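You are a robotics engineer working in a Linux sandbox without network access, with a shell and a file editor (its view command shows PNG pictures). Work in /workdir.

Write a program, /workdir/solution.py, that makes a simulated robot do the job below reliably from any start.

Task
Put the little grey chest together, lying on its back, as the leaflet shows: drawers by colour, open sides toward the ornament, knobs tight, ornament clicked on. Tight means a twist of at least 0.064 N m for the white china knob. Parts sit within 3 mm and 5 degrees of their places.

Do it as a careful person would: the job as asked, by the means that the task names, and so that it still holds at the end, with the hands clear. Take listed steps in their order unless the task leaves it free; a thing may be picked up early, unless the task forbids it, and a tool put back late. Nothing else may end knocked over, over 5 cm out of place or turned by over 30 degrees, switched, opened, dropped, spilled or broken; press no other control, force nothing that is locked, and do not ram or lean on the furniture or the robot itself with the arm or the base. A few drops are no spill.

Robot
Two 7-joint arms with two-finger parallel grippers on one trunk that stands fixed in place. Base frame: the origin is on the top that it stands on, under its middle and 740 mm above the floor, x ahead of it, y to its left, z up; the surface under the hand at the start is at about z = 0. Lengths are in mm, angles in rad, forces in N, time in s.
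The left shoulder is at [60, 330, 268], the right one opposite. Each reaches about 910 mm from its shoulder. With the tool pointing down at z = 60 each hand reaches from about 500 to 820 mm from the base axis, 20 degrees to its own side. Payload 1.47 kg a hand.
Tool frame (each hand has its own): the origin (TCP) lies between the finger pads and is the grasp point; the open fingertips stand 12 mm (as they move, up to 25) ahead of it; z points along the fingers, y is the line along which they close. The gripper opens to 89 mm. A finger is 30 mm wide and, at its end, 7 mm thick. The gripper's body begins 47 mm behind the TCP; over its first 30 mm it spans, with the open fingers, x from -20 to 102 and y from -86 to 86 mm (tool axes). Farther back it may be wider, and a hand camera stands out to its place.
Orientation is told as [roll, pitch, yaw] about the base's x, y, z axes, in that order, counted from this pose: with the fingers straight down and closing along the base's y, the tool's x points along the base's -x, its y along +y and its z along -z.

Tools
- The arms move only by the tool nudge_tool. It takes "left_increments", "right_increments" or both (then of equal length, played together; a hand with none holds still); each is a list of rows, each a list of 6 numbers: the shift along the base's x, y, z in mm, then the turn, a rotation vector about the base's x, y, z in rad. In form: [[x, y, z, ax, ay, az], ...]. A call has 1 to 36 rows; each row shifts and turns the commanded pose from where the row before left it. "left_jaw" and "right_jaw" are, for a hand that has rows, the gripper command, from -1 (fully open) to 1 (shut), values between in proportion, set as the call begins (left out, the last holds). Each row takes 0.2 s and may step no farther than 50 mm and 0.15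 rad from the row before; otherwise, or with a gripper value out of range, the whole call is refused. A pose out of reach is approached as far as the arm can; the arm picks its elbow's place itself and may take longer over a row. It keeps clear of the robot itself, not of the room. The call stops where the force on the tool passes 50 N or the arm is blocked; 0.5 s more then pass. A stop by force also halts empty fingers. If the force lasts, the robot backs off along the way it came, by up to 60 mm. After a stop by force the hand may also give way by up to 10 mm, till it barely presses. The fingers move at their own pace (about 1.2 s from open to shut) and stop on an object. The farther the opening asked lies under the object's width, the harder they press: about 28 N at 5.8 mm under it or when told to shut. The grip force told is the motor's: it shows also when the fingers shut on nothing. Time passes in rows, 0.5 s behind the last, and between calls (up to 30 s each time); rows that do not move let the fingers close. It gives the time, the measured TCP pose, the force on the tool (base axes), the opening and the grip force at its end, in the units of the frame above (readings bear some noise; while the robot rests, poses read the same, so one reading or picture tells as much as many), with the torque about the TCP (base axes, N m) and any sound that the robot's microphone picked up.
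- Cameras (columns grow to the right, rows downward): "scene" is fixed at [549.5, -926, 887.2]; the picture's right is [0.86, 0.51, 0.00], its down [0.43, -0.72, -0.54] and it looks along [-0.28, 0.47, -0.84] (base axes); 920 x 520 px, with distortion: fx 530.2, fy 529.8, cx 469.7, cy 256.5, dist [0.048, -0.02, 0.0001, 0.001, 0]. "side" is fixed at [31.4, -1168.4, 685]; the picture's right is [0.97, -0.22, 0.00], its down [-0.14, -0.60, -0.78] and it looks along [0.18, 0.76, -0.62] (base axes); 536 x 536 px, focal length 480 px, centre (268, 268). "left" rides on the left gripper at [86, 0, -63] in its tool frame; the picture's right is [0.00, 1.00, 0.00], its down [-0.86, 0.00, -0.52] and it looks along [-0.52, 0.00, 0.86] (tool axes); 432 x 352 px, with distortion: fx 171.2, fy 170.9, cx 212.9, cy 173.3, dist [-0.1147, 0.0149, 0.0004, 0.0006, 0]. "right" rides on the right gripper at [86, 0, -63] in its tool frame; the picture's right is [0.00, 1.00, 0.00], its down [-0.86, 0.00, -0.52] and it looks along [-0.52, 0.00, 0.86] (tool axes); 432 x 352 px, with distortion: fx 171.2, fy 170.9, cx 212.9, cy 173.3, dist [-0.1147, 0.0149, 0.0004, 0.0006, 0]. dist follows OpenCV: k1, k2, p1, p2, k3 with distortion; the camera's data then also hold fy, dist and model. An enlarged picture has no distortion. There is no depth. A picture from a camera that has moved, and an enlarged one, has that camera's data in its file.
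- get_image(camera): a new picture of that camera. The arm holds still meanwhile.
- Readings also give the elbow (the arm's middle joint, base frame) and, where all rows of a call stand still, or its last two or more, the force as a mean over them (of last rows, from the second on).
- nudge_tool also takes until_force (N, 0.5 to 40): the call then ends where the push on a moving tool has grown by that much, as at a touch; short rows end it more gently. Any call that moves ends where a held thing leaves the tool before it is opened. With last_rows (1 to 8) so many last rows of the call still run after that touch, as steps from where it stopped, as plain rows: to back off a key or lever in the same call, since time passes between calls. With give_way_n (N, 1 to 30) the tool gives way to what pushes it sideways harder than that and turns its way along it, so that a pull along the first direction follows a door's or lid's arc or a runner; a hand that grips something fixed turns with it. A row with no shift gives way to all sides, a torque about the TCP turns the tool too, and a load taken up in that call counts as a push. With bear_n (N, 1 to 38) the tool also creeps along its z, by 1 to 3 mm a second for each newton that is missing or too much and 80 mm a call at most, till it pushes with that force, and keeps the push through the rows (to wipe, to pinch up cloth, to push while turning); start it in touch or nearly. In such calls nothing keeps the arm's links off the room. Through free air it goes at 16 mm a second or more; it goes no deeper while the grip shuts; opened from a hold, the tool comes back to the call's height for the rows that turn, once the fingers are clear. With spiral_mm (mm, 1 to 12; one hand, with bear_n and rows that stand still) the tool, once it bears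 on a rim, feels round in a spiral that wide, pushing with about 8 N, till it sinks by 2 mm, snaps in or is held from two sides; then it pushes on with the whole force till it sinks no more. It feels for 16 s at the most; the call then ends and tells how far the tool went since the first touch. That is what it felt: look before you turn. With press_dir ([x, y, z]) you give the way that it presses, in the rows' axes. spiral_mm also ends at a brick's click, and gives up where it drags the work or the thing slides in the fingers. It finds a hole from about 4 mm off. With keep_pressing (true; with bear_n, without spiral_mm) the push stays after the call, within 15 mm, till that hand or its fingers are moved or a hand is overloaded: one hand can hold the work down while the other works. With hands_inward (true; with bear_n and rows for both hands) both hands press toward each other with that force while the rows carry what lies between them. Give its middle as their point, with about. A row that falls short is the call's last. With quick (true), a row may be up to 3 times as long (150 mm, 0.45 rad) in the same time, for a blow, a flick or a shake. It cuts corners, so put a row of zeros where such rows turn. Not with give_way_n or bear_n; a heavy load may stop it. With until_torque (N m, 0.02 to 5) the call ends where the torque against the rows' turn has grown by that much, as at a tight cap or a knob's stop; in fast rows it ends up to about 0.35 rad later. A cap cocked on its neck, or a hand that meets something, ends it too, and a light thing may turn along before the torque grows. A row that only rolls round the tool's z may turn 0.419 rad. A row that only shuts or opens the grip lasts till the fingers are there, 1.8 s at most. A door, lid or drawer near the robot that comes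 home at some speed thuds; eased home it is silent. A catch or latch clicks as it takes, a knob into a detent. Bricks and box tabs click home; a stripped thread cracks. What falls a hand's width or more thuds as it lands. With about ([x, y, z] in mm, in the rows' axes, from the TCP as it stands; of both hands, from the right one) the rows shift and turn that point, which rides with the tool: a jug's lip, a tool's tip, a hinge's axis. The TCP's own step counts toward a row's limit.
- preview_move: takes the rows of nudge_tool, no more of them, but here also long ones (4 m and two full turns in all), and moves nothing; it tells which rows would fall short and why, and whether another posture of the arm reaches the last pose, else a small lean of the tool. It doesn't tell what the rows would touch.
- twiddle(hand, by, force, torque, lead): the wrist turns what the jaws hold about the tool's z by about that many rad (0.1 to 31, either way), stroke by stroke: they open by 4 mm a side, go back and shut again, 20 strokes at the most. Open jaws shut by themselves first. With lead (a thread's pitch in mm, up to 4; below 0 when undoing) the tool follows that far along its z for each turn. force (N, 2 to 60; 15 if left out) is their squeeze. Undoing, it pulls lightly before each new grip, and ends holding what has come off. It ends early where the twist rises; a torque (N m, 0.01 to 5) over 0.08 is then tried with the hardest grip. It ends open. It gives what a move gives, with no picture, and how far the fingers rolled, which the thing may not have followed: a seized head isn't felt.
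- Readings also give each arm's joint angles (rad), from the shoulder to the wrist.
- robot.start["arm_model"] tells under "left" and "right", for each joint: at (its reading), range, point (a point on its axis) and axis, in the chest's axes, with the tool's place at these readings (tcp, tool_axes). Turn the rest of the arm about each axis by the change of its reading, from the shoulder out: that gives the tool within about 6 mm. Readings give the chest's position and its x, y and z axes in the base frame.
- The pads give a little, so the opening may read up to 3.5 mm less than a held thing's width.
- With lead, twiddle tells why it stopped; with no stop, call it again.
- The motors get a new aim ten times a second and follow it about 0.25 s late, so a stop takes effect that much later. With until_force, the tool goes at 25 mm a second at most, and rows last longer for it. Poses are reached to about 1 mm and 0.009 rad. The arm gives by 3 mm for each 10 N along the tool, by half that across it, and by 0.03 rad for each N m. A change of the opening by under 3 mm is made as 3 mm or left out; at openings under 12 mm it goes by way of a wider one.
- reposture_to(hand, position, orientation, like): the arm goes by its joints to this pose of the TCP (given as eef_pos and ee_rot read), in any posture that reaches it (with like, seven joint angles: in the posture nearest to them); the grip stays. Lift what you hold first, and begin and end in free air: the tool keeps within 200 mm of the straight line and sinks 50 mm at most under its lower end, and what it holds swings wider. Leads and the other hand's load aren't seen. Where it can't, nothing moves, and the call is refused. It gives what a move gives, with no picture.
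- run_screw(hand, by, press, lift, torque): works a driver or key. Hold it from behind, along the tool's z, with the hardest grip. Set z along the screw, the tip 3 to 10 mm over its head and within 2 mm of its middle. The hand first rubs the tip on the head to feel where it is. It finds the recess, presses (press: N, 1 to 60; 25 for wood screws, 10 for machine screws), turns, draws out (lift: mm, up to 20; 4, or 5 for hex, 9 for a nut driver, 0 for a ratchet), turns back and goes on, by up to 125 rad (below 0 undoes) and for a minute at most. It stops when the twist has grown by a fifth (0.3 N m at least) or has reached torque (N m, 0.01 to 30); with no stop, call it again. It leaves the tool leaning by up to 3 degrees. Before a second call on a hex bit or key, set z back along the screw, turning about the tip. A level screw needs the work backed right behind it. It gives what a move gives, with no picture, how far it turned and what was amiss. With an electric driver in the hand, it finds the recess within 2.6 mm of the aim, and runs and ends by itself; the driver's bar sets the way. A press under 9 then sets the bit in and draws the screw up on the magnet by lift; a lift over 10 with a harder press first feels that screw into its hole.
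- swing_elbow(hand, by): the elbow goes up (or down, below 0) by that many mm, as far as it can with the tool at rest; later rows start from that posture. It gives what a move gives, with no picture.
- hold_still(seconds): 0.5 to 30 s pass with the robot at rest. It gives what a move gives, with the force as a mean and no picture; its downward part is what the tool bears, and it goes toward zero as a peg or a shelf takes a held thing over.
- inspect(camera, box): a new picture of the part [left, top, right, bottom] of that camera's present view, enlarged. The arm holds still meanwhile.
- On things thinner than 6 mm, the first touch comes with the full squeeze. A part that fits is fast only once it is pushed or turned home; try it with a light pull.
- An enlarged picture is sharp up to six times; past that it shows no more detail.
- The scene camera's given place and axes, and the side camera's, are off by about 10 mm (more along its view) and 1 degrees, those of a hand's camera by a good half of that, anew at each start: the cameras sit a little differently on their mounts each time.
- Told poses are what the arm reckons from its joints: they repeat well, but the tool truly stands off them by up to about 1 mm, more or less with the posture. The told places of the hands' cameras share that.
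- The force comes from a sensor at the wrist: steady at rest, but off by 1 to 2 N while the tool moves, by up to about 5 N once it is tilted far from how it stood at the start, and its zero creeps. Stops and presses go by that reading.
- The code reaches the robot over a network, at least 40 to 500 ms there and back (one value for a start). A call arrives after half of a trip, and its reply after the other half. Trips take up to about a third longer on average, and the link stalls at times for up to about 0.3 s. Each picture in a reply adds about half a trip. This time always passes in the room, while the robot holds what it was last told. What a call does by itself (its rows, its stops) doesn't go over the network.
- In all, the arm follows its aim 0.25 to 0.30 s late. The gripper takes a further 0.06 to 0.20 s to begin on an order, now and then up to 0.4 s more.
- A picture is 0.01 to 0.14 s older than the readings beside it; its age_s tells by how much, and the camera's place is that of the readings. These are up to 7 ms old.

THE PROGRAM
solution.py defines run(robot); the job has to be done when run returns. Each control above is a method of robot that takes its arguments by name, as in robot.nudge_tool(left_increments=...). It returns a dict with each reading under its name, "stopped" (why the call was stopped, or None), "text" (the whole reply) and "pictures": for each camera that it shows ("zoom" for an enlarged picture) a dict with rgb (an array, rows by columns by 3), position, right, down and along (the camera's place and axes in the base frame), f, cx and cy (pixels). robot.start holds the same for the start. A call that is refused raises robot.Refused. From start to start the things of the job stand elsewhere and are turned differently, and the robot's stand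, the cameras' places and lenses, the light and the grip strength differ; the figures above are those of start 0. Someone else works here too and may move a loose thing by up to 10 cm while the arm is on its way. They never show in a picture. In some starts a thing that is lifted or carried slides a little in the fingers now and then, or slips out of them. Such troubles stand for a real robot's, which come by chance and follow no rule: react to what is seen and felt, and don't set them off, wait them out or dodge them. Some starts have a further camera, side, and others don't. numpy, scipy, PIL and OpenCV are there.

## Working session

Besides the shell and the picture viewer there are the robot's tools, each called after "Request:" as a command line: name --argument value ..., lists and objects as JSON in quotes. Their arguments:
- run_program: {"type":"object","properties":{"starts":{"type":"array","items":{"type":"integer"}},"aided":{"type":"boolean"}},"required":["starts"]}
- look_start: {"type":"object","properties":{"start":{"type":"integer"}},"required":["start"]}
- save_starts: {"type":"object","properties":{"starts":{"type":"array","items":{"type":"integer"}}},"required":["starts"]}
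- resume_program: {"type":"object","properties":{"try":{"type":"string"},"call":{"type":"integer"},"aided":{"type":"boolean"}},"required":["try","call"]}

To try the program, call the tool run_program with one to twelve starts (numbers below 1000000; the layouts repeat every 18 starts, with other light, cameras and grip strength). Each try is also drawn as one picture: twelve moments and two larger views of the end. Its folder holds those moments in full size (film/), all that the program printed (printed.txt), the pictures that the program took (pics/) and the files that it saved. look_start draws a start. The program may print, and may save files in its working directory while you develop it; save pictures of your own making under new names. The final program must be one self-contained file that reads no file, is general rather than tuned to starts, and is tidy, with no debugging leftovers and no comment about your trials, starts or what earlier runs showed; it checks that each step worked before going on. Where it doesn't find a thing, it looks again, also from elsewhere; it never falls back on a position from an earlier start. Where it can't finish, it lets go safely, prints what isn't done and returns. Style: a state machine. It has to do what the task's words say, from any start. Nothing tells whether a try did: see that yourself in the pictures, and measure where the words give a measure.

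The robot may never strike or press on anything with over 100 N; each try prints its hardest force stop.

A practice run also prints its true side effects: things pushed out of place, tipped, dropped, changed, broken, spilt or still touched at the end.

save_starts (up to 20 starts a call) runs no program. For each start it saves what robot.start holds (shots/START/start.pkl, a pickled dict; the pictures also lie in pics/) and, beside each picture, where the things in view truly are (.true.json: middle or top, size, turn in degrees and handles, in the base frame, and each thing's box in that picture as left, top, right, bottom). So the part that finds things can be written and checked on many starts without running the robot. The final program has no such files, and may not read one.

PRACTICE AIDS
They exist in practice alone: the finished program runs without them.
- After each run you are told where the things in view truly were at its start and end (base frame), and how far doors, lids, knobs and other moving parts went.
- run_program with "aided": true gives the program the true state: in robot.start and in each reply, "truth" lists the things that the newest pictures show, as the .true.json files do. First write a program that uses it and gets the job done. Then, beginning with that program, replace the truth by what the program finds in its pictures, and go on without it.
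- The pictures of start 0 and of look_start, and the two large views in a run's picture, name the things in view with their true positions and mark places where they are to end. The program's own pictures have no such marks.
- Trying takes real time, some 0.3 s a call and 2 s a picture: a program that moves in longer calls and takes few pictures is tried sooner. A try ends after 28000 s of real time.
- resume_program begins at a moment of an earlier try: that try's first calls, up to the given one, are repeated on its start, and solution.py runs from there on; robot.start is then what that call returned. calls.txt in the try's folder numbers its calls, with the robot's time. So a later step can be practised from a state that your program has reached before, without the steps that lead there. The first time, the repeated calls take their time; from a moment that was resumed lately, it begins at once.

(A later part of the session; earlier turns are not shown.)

```bash
cd /workdir && for s in 2 15 16; do echo "=== $s"; grep -n "DROP\|!!!\|examined\|errand\|aside\|drag" runs/035_start$s/notes.txt | tail -75 | cut -c1-170; done
```

```text
=== 2
536:   examined False 2 1 [-48.  56.  12.] False False
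539:   examined False 8 4 [516. 214.  12.] False False
543:   examined False 8 4 [514. 362.  12.] False False
547:   examined False 8 4 [516.  92.  12.] False False
553:   examined False 12 4 [526.  52.  12.] False False
554:!!! FIND_PART: the blue drawer's knob is not in sight
560:   examined False 6 4 [238. 267.  12.] False False
565:   examined False 8 4 [508. 227.  12.] False False
569:   examined False 8 4 [515. 361.  12.] False False
575:   examined False 3 2 [-47.  56.  12.] False False
580:   examined False 8 4 [526.  54.  12.] False False
587:   examined False 11 4 [516.  87.  12.] False False
588:!!! FIND_PART: the blue drawer's knob is not in sight
594:   examined False 6 4 [238. 267.  12.] False False
598:   examined False 8 4 [515. 223.  12.] False False
601:   examined False 8 4 [514. 357.  12.] False False
607:   examined False 3 2 [-48.  57.  12.] False False
611:   examined False 8 4 [526.  54.  12.] False False
617:   examined False 10 4 [519.  94.  12.] False False
619:!!! FIND_PART: the blue drawer's knob is not in sight
625:   examined False 6 4 [238. 267.  12.] False False
628:   examined False 6 4 [320. 267.  12.] False False
634:   examined False 8 4 [514. 216.  12.] False False
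638:   examined False 8 4 [515. 357.  12.] False False
642:   examined False 2 1 [-48.  55.  12.] False False
645:   examined False 7 3 [515.  94.  12.] False False
651:   examined False 12 4 [526.  51.  12.] False False
652:!!! FIND_PART: the blue drawer's knob is not in sight
658:   examined False 6 4 [238. 267.  12.] False False
662:   examined False 8 4 [514. 213.  12.] False False
668:   examined False 3 2 [-49.  57.  12.] False False
673:   examined False 8 4 [514. 360.  12.] False False
679:   examined False 8 4 [515.  61.  12.] False False
684:!!! FIND_PART: the blue drawer's knob is not in sight
690:   examined False 6 4 [238. 267.  12.] False False
696:   examined False 2 1 [-46.  57.  12.] False False
700:   examined False 8 4 [515. 213.  12.] False False
705:   examined False 8 4 [514. 361.  12.] False False
709:   examined False 8 4 [515.  93.  12.] False False
714:!!! FIND_PART: the blue drawer's knob is not in sight
720:   examined False 6 4 [240. 267.  12.] False False
726:   examined False 3 2 [-47.  57.  12.] False False
732:   examined False 8 4 [515. 217.  12.] False False
737:   examined False 8 4 [514. 362.  12.] False False
740:   examined False 8 4 [525.  68.  12.] False False
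745:   examined False 10 4 [520. 100.  12.] False False
747:!!! FIND_PART: the blue drawer's knob is not in sight
753:   examined False 6 4 [238. 267.  12.] False False
756:   examined False 6 4 [320. 267.  12.] False False
762:   examined False 8 4 [515. 222.  12.] False False
767:   examined False 8 4 [515. 359.  12.] False False
773:   examined False 3 2 [-47.  57.  12.] False False
779:   examined False 8 4 [515.  92.  12.] False False
785:   examined False 12 4 [516.  59.  12.] False False
786:!!! FIND_PART: the blue drawer's knob is not in sight
792:   examined False 6 4 [240. 267.  12.] False False
798:   examined False 3 2 [-49.  57.  12.] False False
802:   examined False 8 4 [514. 212.  12.] False False
807:   examined False 8 4 [514. 367.  12.] False False
813:   examined False 8 4 [525.  79.  12.] False False
820:   examined False 12 4 [526.  53.  12.] False False
821:!!! FIND_PART: the blue drawer's knob is not in sight
827:   examined False 6 4 [238. 265.  12.] False False
831:   examined False 8 4 [522. 216.  12.] False False
837:   examined False 3 2 [-47.  57.  12.] False False
841:   examined False 8 4 [515. 356.  12.] False False
845:   examined False 8 4 [526.  54.  12.] False False
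852:   examined False 10 4 [519.  87.  12.] False False
854:!!! FIND_PART: the blue drawer's knob is not in sight
860:   examined False 6 4 [240. 267.  12.] False False
866:   examined False 2 1 [-47.  57.  12.] False False
870:   examined False 8 4 [515. 212.  12.] False False
875:   examined False 8 4 [515. 359.  12.] False False
881:   examined False 8 4 [516.  86.  12.] False False
886:!!! FIND_PART: the blue drawer's knob is not in sight
=== 15
296:   aside [-0.82  0.05 -0.04] [0.3 0.4 0. ] [160. 110.   0.]
298:   errand right [ 1.35 -0.07  0.    2.08  0.    1.13  0.3 ] 28 28 False [160. 110.   0.]
322:   errand left [1.2  0.56 0.   1.24 0.   1.34 1.71] 25 28 False [ 221. -276.    0.]
346:   errand left [ 1.13  0.34  0.    1.57  0.    1.23 -0.44] 28 28 False [ 303. -187.    0.]
370:   errand left [ 1.33 -0.04 -0.    2.05  0.    1.13 -1.31] 28 28 False [ 154. -146.    0.]
375:   DROP blue drawer's knob [284. -90.   0.]
376:!!! CARRY: the blue drawer's knob left the fingers
386:   examined False 6 4 [498. -48.  12.] False False
390:   examined False 6 4 [508.  75.  12.] False False
393:   examined False 6 4 [342. -18.  12.] False False
396:   examined False 6 4 [262. -20.  12.] False False
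404:   examined False 3 2 [-33.  60.  12.] False False
410:   examined False 8 4 [ 484. -277.   12.] False False
416:   examined False 11 4 [265. 399.  12.] False False
424:   examined False 5 3 [-23. 328.  12.] False False
425:!!! FIND_PART: the blue drawer's knob is not in sight
433:   examined False 6 4 [504.  74.  12.] False False
438:   examined False 6 4 [489. -56.  12.] False False
441:   examined False 6 4 [260. -18.  12.] False False
444:   examined False 6 4 [342. -18.  12.] False False
451:   examined False 8 4 [487. -84.  12.] False False
456:   examined False 8 4 [497.  19.  12.] False False
462:   examined False 8 4 [ 477. -276.   12.] False False
470:   examined False 4 3 [-21. 330.  12.] False False
472:!!! FIND_PART: the blue drawer's knob is not in sight
478:   examined False 6 4 [342. -18.  12.] False False
482:   examined False 6 4 [501.  60.  12.] False False
487:   examined False 6 4 [489. -76.  12.] False False
490:   examined False 6 4 [260. -18.  12.] False False
497:   examined False 8 4 [497.  17.  12.] False False
500:   examined True 1 0 [-51. -54.  12.] [-49.  -53.8  11.9] [1. 0. 0.]
502:!!! PICK: no hand has room to take the blue drawer's knob
505:!!! DRAG: no hand gets at the blue drawer's knob
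513:   examined False 4 3 [-27. 324.  12.] False False
519:   examined False 6 4 [ -48. -305.   12.] False False
523:   examined False 2 1 [-50.  58.  12.] False False
526:   examined True 1 0 [-49. -53.  12.] [-47.1 -53.   12.5] [ 0.  0. -1.]
528:   errand right [ 1.92 -1.21  0.84  2.87  0.    1.09  1.33] -17 12 True [-47. -53.  25.]
531:!!! PICK: what lies there does not look like the blue drawer's knob
537:   examined False 4 3 [-25. 325.  12.] False False
541:   examined True 1 0 [-49. -54.  12.] [-48.4 -52.   11.9] [1. 0. 0.]
543:!!! PICK: no hand has room to take the blue drawer's knob
546:!!! DRAG: no hand gets at the blue drawer's knob
553:   examined False 4 3 [-25. 323.  12.] False False
559:   examined False 3 2 [-36.  56.  12.] False False
564:   examined False 12 4 [499. -79.  12.] False False
568:   examined False 12 4 [505.  76.  12.] False False
572:   examined False 11 4 [266. 392.  12.] False False
574:!!! FIND_PART: the blue drawer's knob is not in sight
582:   examined False 4 3 [-38. 324.  12.] False False
588:   examined False 3 2 [-49. -56.  12.] False False
592:   examined False 2 1 [-48.  53.  12.] False False
596:   examined False 12 4 [495. -66.  12.] False False
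601:   examined False 12 4 [504.  75.  12.] False False
605:   examined False 12 4 [490.  18.  12.] False False
606:!!! FIND_PART: the blue drawer's knob is not in sight
613:   examined False 4 3 [-30. 322.  12.] False False
619:   examined False 6 4 [ -48. -304.   12.] False False
624:   examined False 3 2 [-50. -57.  12.] False False
629:   examined False 3 2 [-41.  50.  12.] False False
634:   examined False 12 4 [489. -76.  12.] False False
640:   examined False 12 4 [503.  64.  12.] False False
643:!!! FIND_PART: the blue drawer's knob is not in sight
651:   examined False 4 3 [-38. 326.  12.] False False
657:   examined False 5 4 [ -56. -353.   12.] False False
663:   examined False 3 2 [-50. -61.  12.] False False
669:   examined False 5 3 [-46.  69.  12.] False False
673:   examined False 12 4 [495. -62.  12.] False False
679:   examined False 12 4 [503.  67.  12.] False False
683:   examined False 2 1 [-50.  28.  12.] False False
684:!!! FIND_PART: the blue drawer's knob is not in sight
692:   examined False 4 3 [-27. 325.  12.] False False
695:   examined True 1 0 [-50. -56.  12.] [-49.6 -55.9  12.5] [0. 0. 1.]
697:   errand right [ 1.94 -0.91  0.34  2.74  0.    1.15 -2.03] 8 28 True [-50. -56.   0.]
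700:!!! PICK: what lies there does not look like the blue drawer's knob
=== 16
262:   examined False 8 4 [ 508. -575.   12.] False False
272:   examined False 10 4 [ 493. -504.   12.] False False
273:!!! FIND_PART: the yellow drawer's knob is not in sight
284:   examined False 6 4 [ 255. -331.   88.] False False
291:   examined False 6 4 [ 505. -237.   12.] False False
294:   examined False 6 4 [ 508. -362.   12.] False False
298:   examined False 6 4 [ 510. -285.   12.] False False
307:   examined False 5 4 [ -48. -316.   12.] False False
311:   examined False 4 3 [ 609. -364.   12.] False False
314:!!! FIND_PART: the yellow drawer's knob is not in sight
325:   examined False 6 4 [ 504. -237.   12.] False False
328:   examined False 6 4 [ 254. -331.   88.] False False
335:   examined False 6 4 [ 507. -349.   12.] False False
341:   examined False 6 4 [ 496. -420.   12.] False False
352:   examined False 2 1 [-50. -55.  12.] False False
361:   examined False 10 4 [ 502. -510.   12.] False False
362:!!! FIND_PART: the yellow drawer's knob is not in sight
372:   examined False 6 4 [ 254. -325.   88.] False False
376:   examined False 6 4 [ 505. -236.   12.] False False
381:   examined False 6 4 [ 509. -356.   12.] False False
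386:   examined False 6 4 [ 503. -278.   12.] False False
396:   examined False 2 1 [-48. -55.  12.] False False
401:   examined False 8 4 [ 505. -587.   12.] False False
410:   examined False 10 4 [ 492. -539.   12.] False False
411:!!! FIND_PART: the yellow drawer's knob is not in sight
421:   examined False 6 4 [ 505. -237.   12.] False False
427:   examined False 6 4 [ 260. -333.   88.] False False
434:   examined False 6 4 [ 515. -356.   12.] False False
438:   examined True 6 4 [ 288. -302.   87.] [ 291.7 -303.6   84.5] [1.   0.01 0.02]
441:   errand right [ 0.1  -0.89 -0.01  2.7   0.    1.34  2.44] 10 28 True [ 300. -295.   84.]
446:   aside [-0.47 -0.4  -1.67] [ 0.7 -1.1 -0.1] [280.  32.  12.]
448:   errand left [ 1.18  0.58  0.05  1.28 -0.3   2.04  2.78] 21 15 True [280.  32.  12.]
456:   aside [-1.48  0.6  -0.11] [ 0.4 -0.6  0. ] [190.  20.   0.]
458:   errand right [ 1.21 -0.33  0.    2.34  0.    1.13  0.17] 28 28 False [190.  20.   0.]
482:   errand right [ 0.67 -0.65 -0.84  2.38  2.65 -1.27 -0.42] 15 28 False [ 217. -445.    0.]
508:   errand right [-1.17 -0.86  0.    2.69  0.    1.32 -1.7 ] 13 28 False [ 153. -550.    0.]
513:   DROP purple drawer's knob [ 329. -301.    0.]
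514:!!! CARRY: the purple drawer's knob left the fingers
520:   examined True 6 4 [ 335. -301.   88.] [ 335.4 -300.7   88.3] [ 0.01 -0.    1.  ]
523:   errand right [ 0.1  -0.71  0.    2.61  0.    1.23 -1.45] 9 28 False [ 336. -301.   76.]
547:   errand right [-0.6  -0.49 -0.59  2.4   0.    1.65 -2.62] 28 28 True [ 153. -454.    0.]
552:   aside [-0.07 -0.35 -0.14] [ 0.1 -0.9  1.5] [280.  20.   0.]
554:   errand right [ 1.01 -0.19  0.    2.21  0.    1.12  0.22] 28 28 False [280.  20.   0.]
559:   DROP blue drawer's knob [ 315. -243.    0.]
560:!!! CARRY: the blue drawer's knob left the fingers
566:   examined True 6 4 [ 317. -242.   88.] [ 316.9 -242.    88.6] [0.   0.01 1.  ]
569:   errand right [ 0.34 -0.73 -0.02  2.63  0.    1.24 -1.26] 8 28 False [ 317. -242.   76.]
593:   errand left [1.21 0.87 0.   0.72 0.   1.55 0.64] -21 28 True [ 203. -315.    0.]
594:!!! PICK: the left arm cannot go down from this posture
597:   errand right [ 1.65 -0.87 -1.16  2.24  2.65 -1.46  1.36] -29 19 True [ 203. -315.    0.]
600:!!! PICK: the right hand fell short: stopped in row 9 (right hand): the force on the tool changed by as much as was asked; the commanded pose now lies on the row's li
603:   errand left [1.21 0.85 0.   0.75 0.   1.54 0.12] -40 28 True [ 203. -314.    0.]
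604:!!! PICK: the left arm cannot go down from this posture
607:!!! PICK: no hand has room to take the teal drawer's knob
612:   examined True 6 4 [ 204. -314.   12.] [ 203.9 -313.9   12.5] [0. 0. 1.]
614:   errand left [ 1.21  0.86  0.    0.75  0.    1.54 -2.57] -13 28 True [ 204. -314.    0.]
615:!!! PICK: the left arm cannot go down from this posture
618:   errand right [ 1.63 -0.88 -1.15  2.24  2.65 -1.46  1.41] -23 19 True [ 204. -314.    0.]
621:!!! PICK: the right hand fell short: stopped in row 9 (right hand): the force on the tool changed by as much as was asked; the commanded pose now lies on the row's li
624:   errand left [1.21 0.86 0.   0.75 0.   1.54 0.57] -33 28 True [ 204. -314.    0.]
625:!!! PICK: the left arm cannot go down from this posture
628:!!! PICK: no hand has room to take the teal drawer's knob
631:   drag left [ 205. -302.   63.] [-25.  31.   0.]
635:   examined True 6 4 [ 204. -315.   12.] [ 204.  -314.6   12.5] [0. 0. 1.]
637:   errand left [ 1.21  0.87  0.    0.73  0.    1.55 -2.55] -13 28 True [ 204. -315.    0.]
638:!!! PICK: the left arm cannot go down from this posture
641:   errand right [ 1.63 -0.87 -1.16  2.24  2.65 -1.46  1.39] -24 19 True [ 204. -315.    0.]
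644:!!! PICK: the right hand fell short: stopped in row 9 (right hand): the force on the tool changed by as much as was asked; the commanded pose now lies on the row's li
647:   errand left [1.21 0.86 0.   0.73 0.   1.54 0.6 ] -34 28 True [ 204. -314.    0.]
648:!!! PICK: the left arm cannot go down from this posture
651:!!! PICK: no hand has room to take the teal drawer's knob
654:   drag left [ 205. -302.   63.] [ 4. 40.  0.]
658:   examined True 6 4 [ 204. -315.   12.] [ 204.  -314.8   12.5] [0. 0. 1.]
660:   errand left [ 1.21  0.87  0.    0.72  0.    1.55 -2.55] -14 28 True [ 204. -315.    0.]
661:!!! PICK: the left arm cannot go down from this posture
```

```bash
cd /workdir && grep -n "DROP\|!!!\|examined\|errand\|aside\|drag\|neighbour\|rack" runs/035_start16/notes.txt | head -60 | cut -c1-190; sed -n 1,45p runs/035_start16/notes.txt | cut -c1-200; sed -n 588,640p runs/035_start16/notes.txt | cut -c1-330
```

```text
25:   rack [0.81] [ 0.    0.12  0.23  0.   -0.    0.  ]
28:   errand right [-0.62 -0.06 -0.    2.08  0.    1.13 -1.97] 15 28 False [ 428. -594.    8.]
46:   errand right [-0.66 -0.18 -0.    2.21  0.    1.12 -2.  ] 21 28 False [ 389. -585.    8.]
64:   errand right [-0.7  -0.31 -0.    2.32  0.    1.13 -2.05] 28 28 False [ 350. -576.    8.]
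82:   errand right [ 0.93 -0.53  0.    2.5   0.    1.18 -0.49] 13 28 False [250. -75.   0.]
100:   errand right [ 0.36 -0.7   0.78  2.43 -2.65 -1.29  0.31] 15 15 False [  42. -119.    0.]
118:   errand right [ 0.6  -0.03 -0.01  2.05  0.    1.13 -2.14] 28 28 False [442. -72.   0.]
136:   errand right [ 0.77 -0.3  -0.    2.31  0.    1.13 -1.93] 26 28 False [334. -63.   0.]
154:   errand right [ 1.26 -0.64  0.    2.57  0.    1.21 -2.1 ] 28 28 False [148. -52.   0.]
172:   errand right [ 0.87  0.02 -0.01  1.99  0.    1.14 -1.42] 28 28 False [371.  32.   0.]
190:   errand right [-0.83 -0.85  0.    2.68  0.    1.31 -1.88] 17 28 False [ 223. -509.    0.]
214:   errand right [-0.3  -0.44 -0.47  2.38  0.    1.67  0.38] 21 22 True [ 162. -393.    0.]
219:   aside [-0.04 -0.3   0.26] [ 1.1 -0.4  2.5] [280.  20.   0.]
221:   errand right [ 1.01 -0.19  0.    2.21  0.    1.12  0.49] 28 28 False [280.  20.   0.]
226:   DROP yellow drawer's knob [ 308. -322.    0.]
227:!!! CARRY: the yellow drawer's knob left the fingers
236:   examined False 6 4 [ 508. -226.   12.] False False
242:   examined False 6 4 [ 256. -331.   88.] False False
247:   examined False 6 4 [ 494. -355.   12.] False False
253:   examined False 6 4 [ 496. -283.   12.] False False
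262:   examined False 8 4 [ 508. -575.   12.] False False
272:   examined False 10 4 [ 493. -504.   12.] False False
273:!!! FIND_PART: the yellow drawer's knob is not in sight
284:   examined False 6 4 [ 255. -331.   88.] False False
291:   examined False 6 4 [ 505. -237.   12.] False False
294:   examined False 6 4 [ 508. -362.   12.] False False
298:   examined False 6 4 [ 510. -285.   12.] False False
307:   examined False 5 4 [ -48. -316.   12.] False False
311:   examined False 4 3 [ 609. -364.   12.] False False
314:!!! FIND_PART: the yellow drawer's knob is not in sight
325:   examined False 6 4 [ 504. -237.   12.] False False
328:   examined False 6 4 [ 254. -331.   88.] False False
335:   examined False 6 4 [ 507. -349.   12.] False False
341:   examined False 6 4 [ 496. -420.   12.] False False
352:   examined False 2 1 [-50. -55.  12.] False False
361:   examined False 10 4 [ 502. -510.   12.] False False
362:!!! FIND_PART: the yellow drawer's knob is not in sight
372:   examined False 6 4 [ 254. -325.   88.] False False
376:   examined False 6 4 [ 505. -236.   12.] False False
381:   examined False 6 4 [ 509. -356.   12.] False False
386:   examined False 6 4 [ 503. -278.   12.] False False
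396:   examined False 2 1 [-48. -55.  12.] False False
401:   examined False 8 4 [ 505. -587.   12.] False False
410:   examined False 10 4 [ 492. -539.   12.] False False
411:!!! FIND_PART: the yellow drawer's knob is not in sight
421:   examined False 6 4 [ 505. -237.   12.] False False
427:   examined False 6 4 [ 260. -333.   88.] False False
434:   examined False 6 4 [ 515. -356.   12.] False False
438:   examined True 6 4 [ 288. -302.   87.] [ 291.7 -303.6   84.5] [1.   0.01 0.02]
439:   neighbour teal drawer's knob 0.72 [ 0.33 -0.38  0.    0.    0.   -0.01]
441:   errand right [ 0.1  -0.89 -0.01  2.7   0.    1.34  2.44] 10 28 True [ 300. -295.   84.]
446:   aside [-0.47 -0.4  -1.67] [ 0.7 -1.1 -0.1] [280.  32.  12.]
448:   errand left [ 1.18  0.58  0.05  1.28 -0.3   2.04  2.78] 21 15 True [280.  32.  12.]
456:   aside [-1.48  0.6  -0.11] [ 0.4 -0.6  0. ] [190.  20.   0.]
458:   errand right [ 1.21 -0.33  0.    2.34  0.    1.13  0.17] 28 28 False [190.  20.   0.]
482:   errand right [ 0.67 -0.65 -0.84  2.38  2.65 -1.27 -0.42] 15 28 False [ 217. -445.    0.]
508:   errand right [-1.17 -0.86  0.    2.69  0.    1.32 -1.7 ] 13 28 False [ 153. -550.    0.]
513:   DROP purple drawer's knob [ 329. -301.    0.]
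514:!!! CARRY: the purple drawer's knob left the fingers
520:   examined True 6 4 [ 335. -301.   88.] [ 335.4 -300.7   88.3] [ 0.01 -0.    1.  ]
[0s n0 c0 r0] SURVEY 
   chest [0.639 0.551 0.313] [0.857 0.85  0.857 0.664 0.614 0.661 0.652 0.66  0.565 0.501]
   mounts right 4 0.91 [-2.98 -0.72 -1.43] [-4.   7.1  6.4] [ 358.85 -275.22    0.07]
   mounts right 4 0.9 [-3.13 -0.82 -1.38] [-4.4  7.7  6.4] [ 358.85 -275.22    0.04]
   mount right 9 0.88 [-2.56 -0.94 -1.46] [-5.5  5.5  8.1] [ 358.9  -275.21    0.1 ]
   mounts left 4 0.85 [-0.4  -4.67 -4.24] [ 2.1 -1.1  3.9] [ 358.22 -274.04    0.11]
   mounts left 4 0.85 [-0.42 -4.81 -4.19] [ 1.7 -1.1  3.9] [ 358.14 -273.91    0.07]
   mount left 6 0.81 [-0.08 -4.89 -4.22] [ 1.1 -2.7  4. ] [ 358.14 -273.9     0.1 ]
   find long divider [(0.54, 0.88, 214, [0.0, 0.0, 1.0])]
   find right short divider [(0.6, 0.84, 123, [0.0, 0.0, 1.0])]
   find left short divider [(0.6, 0.85, 125, [0.0, 0.0, 1.0])]
   find green drawer [(0.74, 0.85, 168, [0.0, 0.0, 1.0])]
   find yellow drawer [(0.7, 0.86, 110, [0.0, 0.0, 1.0])]
   find pink drawer [(0.82, 0.97, 135, [0.0, 0.0, 1.0])]
   find purple drawer [(0.75, 0.8, 178, [0.0, 0.0, 1.0])]
   find blue drawer [(0.79, 0.87, 170, [0.0, 0.0, 1.0])]
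   find teal drawer [(0.74, 0.89, 158, [0.0, 0.0, 1.0])]
   find green drawer's knob [(0.87, 0.83, 75, [0.0, 0.0, 1.0])]
   find yellow drawer's knob [(0.86, 0.78, 76, [0.0, 0.0, 1.0])]
   find pink drawer's knob [(0.86, 0.74, 75, [0.0, 0.0, 1.0])]
   find purple drawer's knob [(0.82, 0.83, 72, [0.0, 0.0, 1.0])]
   find blue drawer's knob [(0.82, 0.76, 76, [0.0, 0.0, 1.0])]
   find teal drawer's knob [(0.75, 0.8, 65, [0.0, 0.0, 1.0])]
   find ornament [(0.81, 0.97, 85, [0.0, 0.0, 1.0])]
   rack [0.81] [ 0.    0.12  0.23  0.   -0.    0.  ]
[99s n49 c49 r127] NEXT 
[99s n49 c49 r127] PICK long divider
   errand right [-0.62 -0.06 -0.    2.08  0.    1.13 -1.97] 15 28 False [ 428. -594.    8.]
   seen 1.0 87 [-0.253  0.292  0.     0.     0.    -0.001]
   close 0.96 338 [ 0.318 -0.178  0.277 -0.     0.     0.   ]
   grip 6.1 [-0.46  0.19  0.54] [-0.7  0.2  0.2]
[152s n66 c66 r158] CARRY long divider
   chest 0.9 147 [ 0.657 -1.549  0.     0.    -0.    -0.001]
[154s n69 c69 r160] AIM long divider
   held 1 [0.83 0.98 0.98 0.78 0.85 0.98] 189 [-0.059  1.969 -0.205  0.001 -0.     0.   ] [-0.107  1.941 -0.917  0.001 -0.002  0.001]
   held 0 [0.79 0.87 0.88 0.77 0.9  0.87] 541 [ 0.471  1.356 -0.203  0.001 -0.    -0.002] [ 0.197  1.346 -0.598  0.001 -0.005 -0.001]
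   chest 0.9 653 [ 0.371  0.16   0.734  0.    -0.     0.002]
[159s n74 c74 r167] INSERT long divider
   aimed [-0.  -0.3  2.7  0.9  4.2  5.1] [-0.1 -0.1 -0.5] [ 0.02 -0.02  0.  ]
   first True [-0.8  0.3 -3.8  0.9  4.2  5.1] [ 0.2  0.  -0.3] [-0.05  0.03  0.  ] False
   down [  0.   -0.1 -47.9   0.9   4.2   5.1] [-0.4  0.2 -0.7] [-0.06 -0.04  0.  ] False
[174s n82 c82 r178] CHECK long divider
   press None -0.54 [-0.1  0.1  0.2]
[182s n86 c86 r182] NEXT long divider
[182s n86 c86 r182] PICK right short divider
   twiddle [   -1.7     1.7    -7.6   -14.2    -3.2 -2516.4] 11.327 6 the twist at the wrist rose to the torque asked for
[3044s n1193 c1188 r3161] CHECK blue drawer's knob
   press None -0.14 [ 0.5 -0.2  0.9]
[3050s n1197 c1192 r3166] NEXT blue drawer's knob
[3050s n1197 c1192 r3166] PICK teal drawer's knob
   errand left [1.21 0.87 0.   0.72 0.   1.55 0.64] -21 28 True [ 203. -315.    0.]
!!! PICK: the left arm cannot go down from this posture
[3074s n1207 c1202 r3187] RECOVER teal drawer's knob
[3074s n1207 c1202 r3187] PICK teal drawer's knob
   errand right [ 1.65 -0.87 -1.16  2.24  2.65 -1.46  1.36] -29 19 True [ 203. -315.    0.]
   seen 0.92 26 [-0.384  1.023  0.     0.     0.     0.009]
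   close 0.98 158 [ 0.888  0.105 -0.992  0.    -0.     0.014]
!!! PICK: the right hand fell short: stopped in row 9 (right hand): the force on the tool changed by as much as was asked; the commanded pose now lies on the row's line, as far along as the tool got
[3109s n1222 c1217 r3210] RECOVER teal drawer's knob
[3109s n1222 c1217 r3210] PICK teal drawer's knob
   errand left [1.21 0.85 0.   0.75 0.   1.54 0.12] -40 28 True [ 203. -314.    0.]
!!! PICK: the left arm cannot go down from this posture
[3136s n1232 c1227 r3234] RECOVER teal drawer's knob
[3136s n1232 c1227 r3234] PICK teal drawer's knob
!!! PICK: no hand has room to take the teal drawer's knob
[3136s n1232 c1227 r3241] RECOVER teal drawer's knob
[3136s n1232 c1227 r3241] FIND_PART teal drawer's knob
   find teal drawer's knob [(0.92, 0.71, 41, [0.0, 0.0, -1.0]), (0.86, 0.79, 39, [0.0, 0.0, 1.0]), (0.59, 0.63, 41, [1.0, 0.0, 0.3]), (0.56, 0.71, 39, [1.0, 0.0, 0.0])]
   knob [(0.71, 135, [0.0, 0.0, 1.0]), (0.55, 52, [0.0, 0.0, -1.0]), (0.53, 35, [1.0, 0.0, 0.0]), (0.51, 26, [1.0, 0.0, 0.3])]
   examined True 6 4 [ 204. -314.   12.] [ 203.9 -313.9   12.5] [0. 0. 1.]
[3178s n1254 c1249 r3275] PICK teal drawer's knob
   errand left [ 1.21  0.86  0.    0.75  0.    1.54 -2.57] -13 28 True [ 204. -314.    0.]
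!!! PICK: the left arm cannot go down from this posture
[3204s n1262 c1257 r3292] RECOVER teal drawer's knob
[3204s n1262 c1257 r3292] PICK teal drawer's knob
   errand right [ 1.63 -0.88 -1.15  2.24  2.65 -1.46  1.41] -23 19 True [ 204. -314.    0.]
   seen 0.96 26 [-1.151  0.058  0.     0.     0.     0.001]
   close 0.98 158 [ 0.869 -0.045 -1.045  0.    -0.     0.01 ]
!!! PICK: the right hand fell short: stopped in row 9 (right hand): the force on the tool changed by as much as was asked; the commanded pose now lies on the row's line, as far along as the tool got
[3236s n1276 c1271 r3319] RECOVER teal drawer's knob
[3236s n1276 c1271 r3319] PICK teal drawer's knob
   errand left [1.21 0.86 0.   0.75 0.   1.54 0.57] -33 28 True [ 204. -314.    0.]
!!! PICK: the left arm cannot go down from this posture
[3263s n1286 c1281 r3341] RECOVER teal drawer's knob
[3263s n1286 c1281 r3341] PICK teal drawer's knob
!!! PICK: no hand has room to take the teal drawer's knob
[3263s n1286 c1281 r3346] RECOVER teal drawer's knob
[3263s n1286 c1281 r3346] DRAG teal drawer's knob
   drag left [ 205. -302.   63.] [-25.  31.   0.]
[3290s n1295 c1290 r3366] FIND_PART teal drawer's knob
   find teal drawer's knob [(0.92, 0.72, 38, [0.0, 0.0, -1.0]), (0.87, 0.82, 39, [0.0, 0.0, 1.0]), (0.61, 0.67, 38, [1.0, 0.0, 0.3]), (0.57, 0.78, 39, [1.0, 0.0, 0.0])]
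   knob [(0.74, 150, [0.0, 0.0, 1.0]), (0.58, 68, [0.0, 0.0, -1.0]), (0.51, 28, [1.0, 0.0, 0.0]), (0.51, 27, [1.0, 0.0, 0.3])]
   examined True 6 4 [ 204. -315.   12.] [ 204.  -314.6   12.5] [0. 0. 1.]
[3326s n1318 c1313 r3403] PICK teal drawer's knob
   errand left [ 1.21  0.87  0.    0.73  0.    1.55 -2.55] -13 28 True [ 204. -315.    0.]
!!! PICK: the left arm cannot go down from this posture
[3352s n1326 c1321 r3423] RECOVER teal drawer's knob
[3352s n1326 c1321 r3424] PICK teal drawer's knob
```

View /workdir/runs/035_start16/film.png

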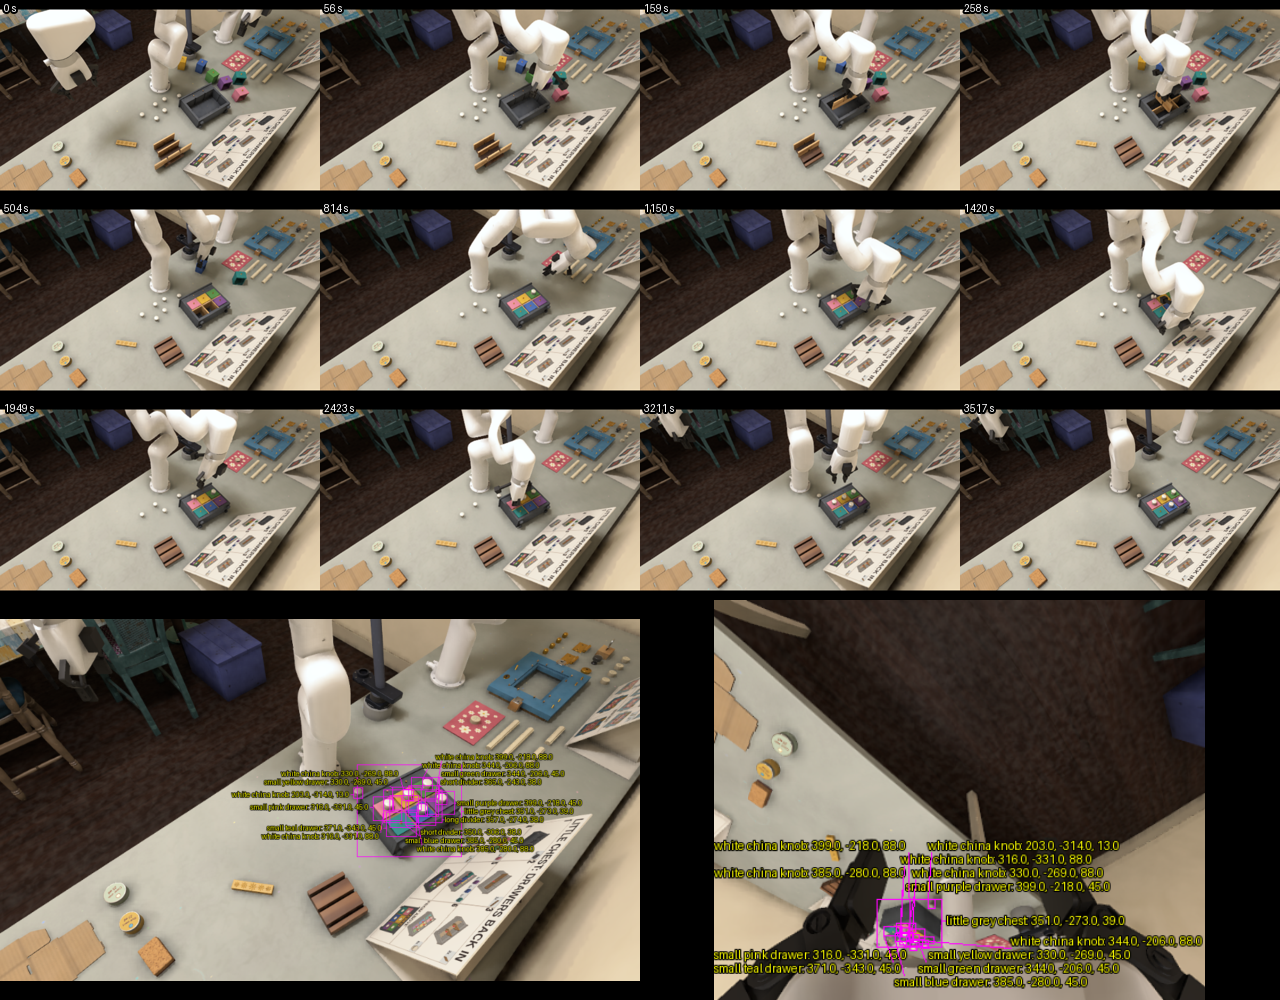

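```bash
cd /workdir && ls -d runs/*_start16 runs/*_start34 runs/*_start70 runs/*_start88 runs/*_start52 2>/dev/null; for d in runs/*_start16 runs/*_start34 runs/*_start70 runs/*_start88; do echo "== $d"; if [ -f $d/notes.txt ]; then grep -n "errand.*\[ *20[0-9]\. *-31\|errand.*\[ *19[0-9]\. *-31" -A7 $d/notes.txt | cut -c1-160 | head -24; fi; tail -3 $d/printed.txt | cut -c1-200; done
```

```text
runs/015_start34
runs/023_start16
runs/027_start70
runs/029_start88
runs/034_start16
runs/035_start16
== runs/023_start16
126:   errand left [1.21 0.87 0.   0.73 0.   1.55 1.21] -19 28 True [ 204. -315.    0.]
127-   seen 0.93 30 [-1.126  1.647  0.     0.     0.    -0.007]
128-   close 0.86 200 [-0.009 -0.383  0.97   0.    -0.001 -0.023]
129-   grip 23.9 [-0.18 -0.17  1.07] [ 0.4 -0.3 -0.3]
130-   DROP teal drawer's knob 53
131-[789s n442 c442 r580] FIND_PART teal drawer's knob
132-   LANDED teal drawer's knob {'name': 'white china knob', 'centre': [205.0, -277.0, 13.0], 'size': [24.0, 24.0, 25.0], 'yaw': 109.0, 'tilt': 180, 'foot_top_
133-[809s n454 c454 r593] PICK ornament
real time 622 calls 484
== runs/034_start16
388:   errand left [0.84 0.36 0.37 1.66 0.   0.87 2.7 ] -13 28 True [ 203. -315.    0.]
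389-!!! PICK: the left arm cannot go down from this posture
390-[2032s n734 c731 r2074] RECOVER teal drawer's knob
391-[2032s n734 c731 r2074] PICK teal drawer's knob
392:   errand left [1.21 0.88 0.   0.71 0.   1.55 0.64] -21 28 True [ 203. -315.    0.]
393-!!! PICK: the left arm cannot go down from this posture
394-[2041s n737 c734 r2086] RECOVER teal drawer's knob
395-[2041s n737 c734 r2086] PICK teal drawer's knob
396:   errand right [ 1.65 -0.87 -1.16  2.24  2.65 -1.46  1.36] -28 19 True [ 203. -315.    0.]
397-   seen 0.96 26 [0.144 1.172 0.    0.    0.    0.005]
398-   close 0.97 156 [ 0.619  0.19  -0.599  0.    -0.     0.021]
399-!!! PICK: the right hand fell short: stopped in row 9 (right hand): the force on the tool changed by as much as was asked; the commanded pose now lies on th
400-[2077s n752 c749 r2116] RECOVER teal drawer's knob
401-[2077s n752 c749 r2116] PICK teal drawer's knob
402:   errand left [ 0.83  0.35  0.38  1.67  0.    0.87 -0.45] -25 28 True [ 204. -314.    0.]
403-   seen 1.0 26 [-0.913  1.38   0.     0.     0.     0.   ]
404-   close 0.94 171 [-0.476  0.286  1.324  0.    -0.001 -0.006]
405-   grip 23.9 [ 0.63 -0.12 -1.94] [1.1 0.  0.4]
406-[2118s n771 c768 r2162] SET_ASIDE teal drawer's knob
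407-   aside [ 0.48  0.35 -0.09] [ 0.1 -0.5  0. ] [280.  20.   0.]
408-[2132s n778 c775 r2177] PICK teal drawer's knob
409-   errand right [ 1.01 -0.19  0.    2.21  0.    1.12  0.22] 28 28 False [280.  20.   0.]
Not done: ornament
real time 4258 calls 1981 MB 447 cpu 283
== runs/035_start16
593:   errand left [1.21 0.87 0.   0.72 0.   1.55 0.64] -21 28 True [ 203. -315.    0.]
594-!!! PICK: the left arm cannot go down from this posture
595-[3074s n1207 c1202 r3187] RECOVER teal drawer's knob
596-[3074s n1207 c1202 r3187] PICK teal drawer's knob
597:   errand right [ 1.65 -0.87 -1.16  2.24  2.65 -1.46  1.36] -29 19 True [ 203. -315.    0.]
598-   seen 0.92 26 [-0.384  1.023  0.     0.     0.     0.009]
599-   close 0.98 158 [ 0.888  0.105 -0.992  0.    -0.     0.014]
600-!!! PICK: the right hand fell short: stopped in row 9 (right hand): the force on the tool changed by as much as was asked; the commanded pose now lies on th
601-[3109s n1222 c1217 r3210] RECOVER teal drawer's knob
602-[3109s n1222 c1217 r3210] PICK teal drawer's knob
603:   errand left [1.21 0.85 0.   0.75 0.   1.54 0.12] -40 28 True [ 203. -314.    0.]
604-!!! PICK: the left arm cannot go down from this posture
605-[3136s n1232 c1227 r3234] RECOVER teal drawer's knob
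606-[3136s n1232 c1227 r3234] PICK teal drawer's knob
607-!!! PICK: no hand has room to take the teal drawer's knob
608-[3136s n1232 c1227 r3241] RECOVER teal drawer's knob
609-[3136s n1232 c1227 r3241] FIND_PART teal drawer's knob
610-   find teal drawer's knob [(0.92, 0.71, 41, [0.0, 0.0, -1.0]), (0.86, 0.79, 39, [0.0, 0.0, 1.0]), (0.59, 0.63, 41, [1.0, 0.0, 0.3]), (0.56, 0.71, 39, [1.0,
--
614:   errand left [ 1.21  0.86  0.    0.75  0.    1.54 -2.57] -13 28 True [ 204. -314.    0.]
615-!!! PICK: the left arm cannot go down from this posture
616-[3204s n1262 c1257 r3292] RECOVER teal drawer's knob
617-[3204s n1262 c1257 r3292] PICK teal drawer's knob
618:   errand right [ 1.63 -0.88 -1.15  2.24  2.65 -1.46  1.41] -23 19 True [ 204. -314.    0.]
Not done: teal drawer's knob, ornament
real time 3575 calls 1395 MB 330 cpu 592
== runs/015_start34
real time 46 calls 29
== runs/027_start70
322:   errand left [0.86 0.34 0.35 1.68 0.   0.86 2.74] -16 28 True [ 202. -314.    0.]
323-!!! PICK: the left arm cannot go down from this posture
324-[1815s n575 c573 r1893] RECOVER teal drawer's knob
325-[1815s n575 c573 r1893] PICK teal drawer's knob
326:   errand left [ 1.21  0.86 -0.    0.75  0.    1.54  1.73] -25 28 True [ 202. -314.    0.]
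327-!!! PICK: the left arm cannot go down from this posture
328-[1823s n578 c576 r1907] RECOVER teal drawer's knob
329-[1823s n578 c576 r1907] PICK teal drawer's knob
330:   errand right [ 1.67 -0.86 -1.17  2.24  2.65 -1.47  1.33] -31 28 True [ 202. -314.    0.]
331-   seen 0.92 25 [-1.008 -0.155  0.     0.     0.    -0.001]
332-   close 0.97 159 [ 0.911  0.01  -0.801  0.001 -0.     0.016]
333-   grip 24.0 [-0.67  0.18 -0.41] [-1.3 -0.7  0.1]
334-[1865s n595 c593 r1946] SET_ASIDE teal drawer's knob
335-   refused 3 [ 1.64 -0.81 -1.19  2.23  2.68 -1.44  1.27] [ 1.33 -0.67 -0.61  2.41  1.34 -0.33  0.61]
336-   refused 2 [ 1.48 -0.72 -0.89  2.32  2.03 -0.88  0.93] [ 1.33 -0.67 -0.61  2.41  1.34 -0.33  0.61]
337-   refused 3 [ 1.34 -0.66 -0.61  2.4   1.36 -0.33  0.6 ] [ 1.03 -0.52 -0.03  2.59  0.    0.78 -0.04]
PICK: the left arm cannot go down from this posture
The chest is put together.
real time 2278 calls 691 MB 257 cpu 90
== runs/029_start88
385:   errand left [ 1.21  0.84 -0.    0.77  0.    1.53  0.69] -22 28 True [ 203. -313.    0.]
386-!!! PICK: the left arm cannot go down from this posture
387-[1970s n688 c686 r1858] RECOVER teal drawer's knob
388-[1970s n688 c686 r1858] PICK teal drawer's knob
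389:   errand right [ 1.67 -0.86 -1.17  2.24  2.65 -1.47  1.33] -30 28 True [ 203. -313.    0.]
390-   seen 0.96 28 [-0.801  0.729  0.     0.     0.    -0.002]
391-   close 0.96 160 [ 0.792  0.015 -0.883  0.    -0.    -0.009]
392-   grip 24.0 [-0.4  -0.65  0.19] [-0.7 -2.9  1.4]
393-[2012s n705 c703 r1886] SET_ASIDE teal drawer's knob
394-   refused 3 [ 1.64 -0.81 -1.18  2.23  2.68 -1.44  1.27] [ 1.34 -0.67 -0.61  2.41  1.34 -0.33  0.62]
395-   refused 2 [ 1.48 -0.72 -0.89  2.32  2.03 -0.88  0.94] [ 1.34 -0.67 -0.61  2.41  1.34 -0.33  0.62]
396-   refused 3 [ 1.34 -0.67 -0.6   2.41  1.33 -0.35  0.62] [ 1.03 -0.52 -0.03  2.59  0.    0.78 -0.04]
PICK: the left arm cannot go down from this posture
The chest is put together.
real time 2144 calls 802 MB 257 cpu 94
```

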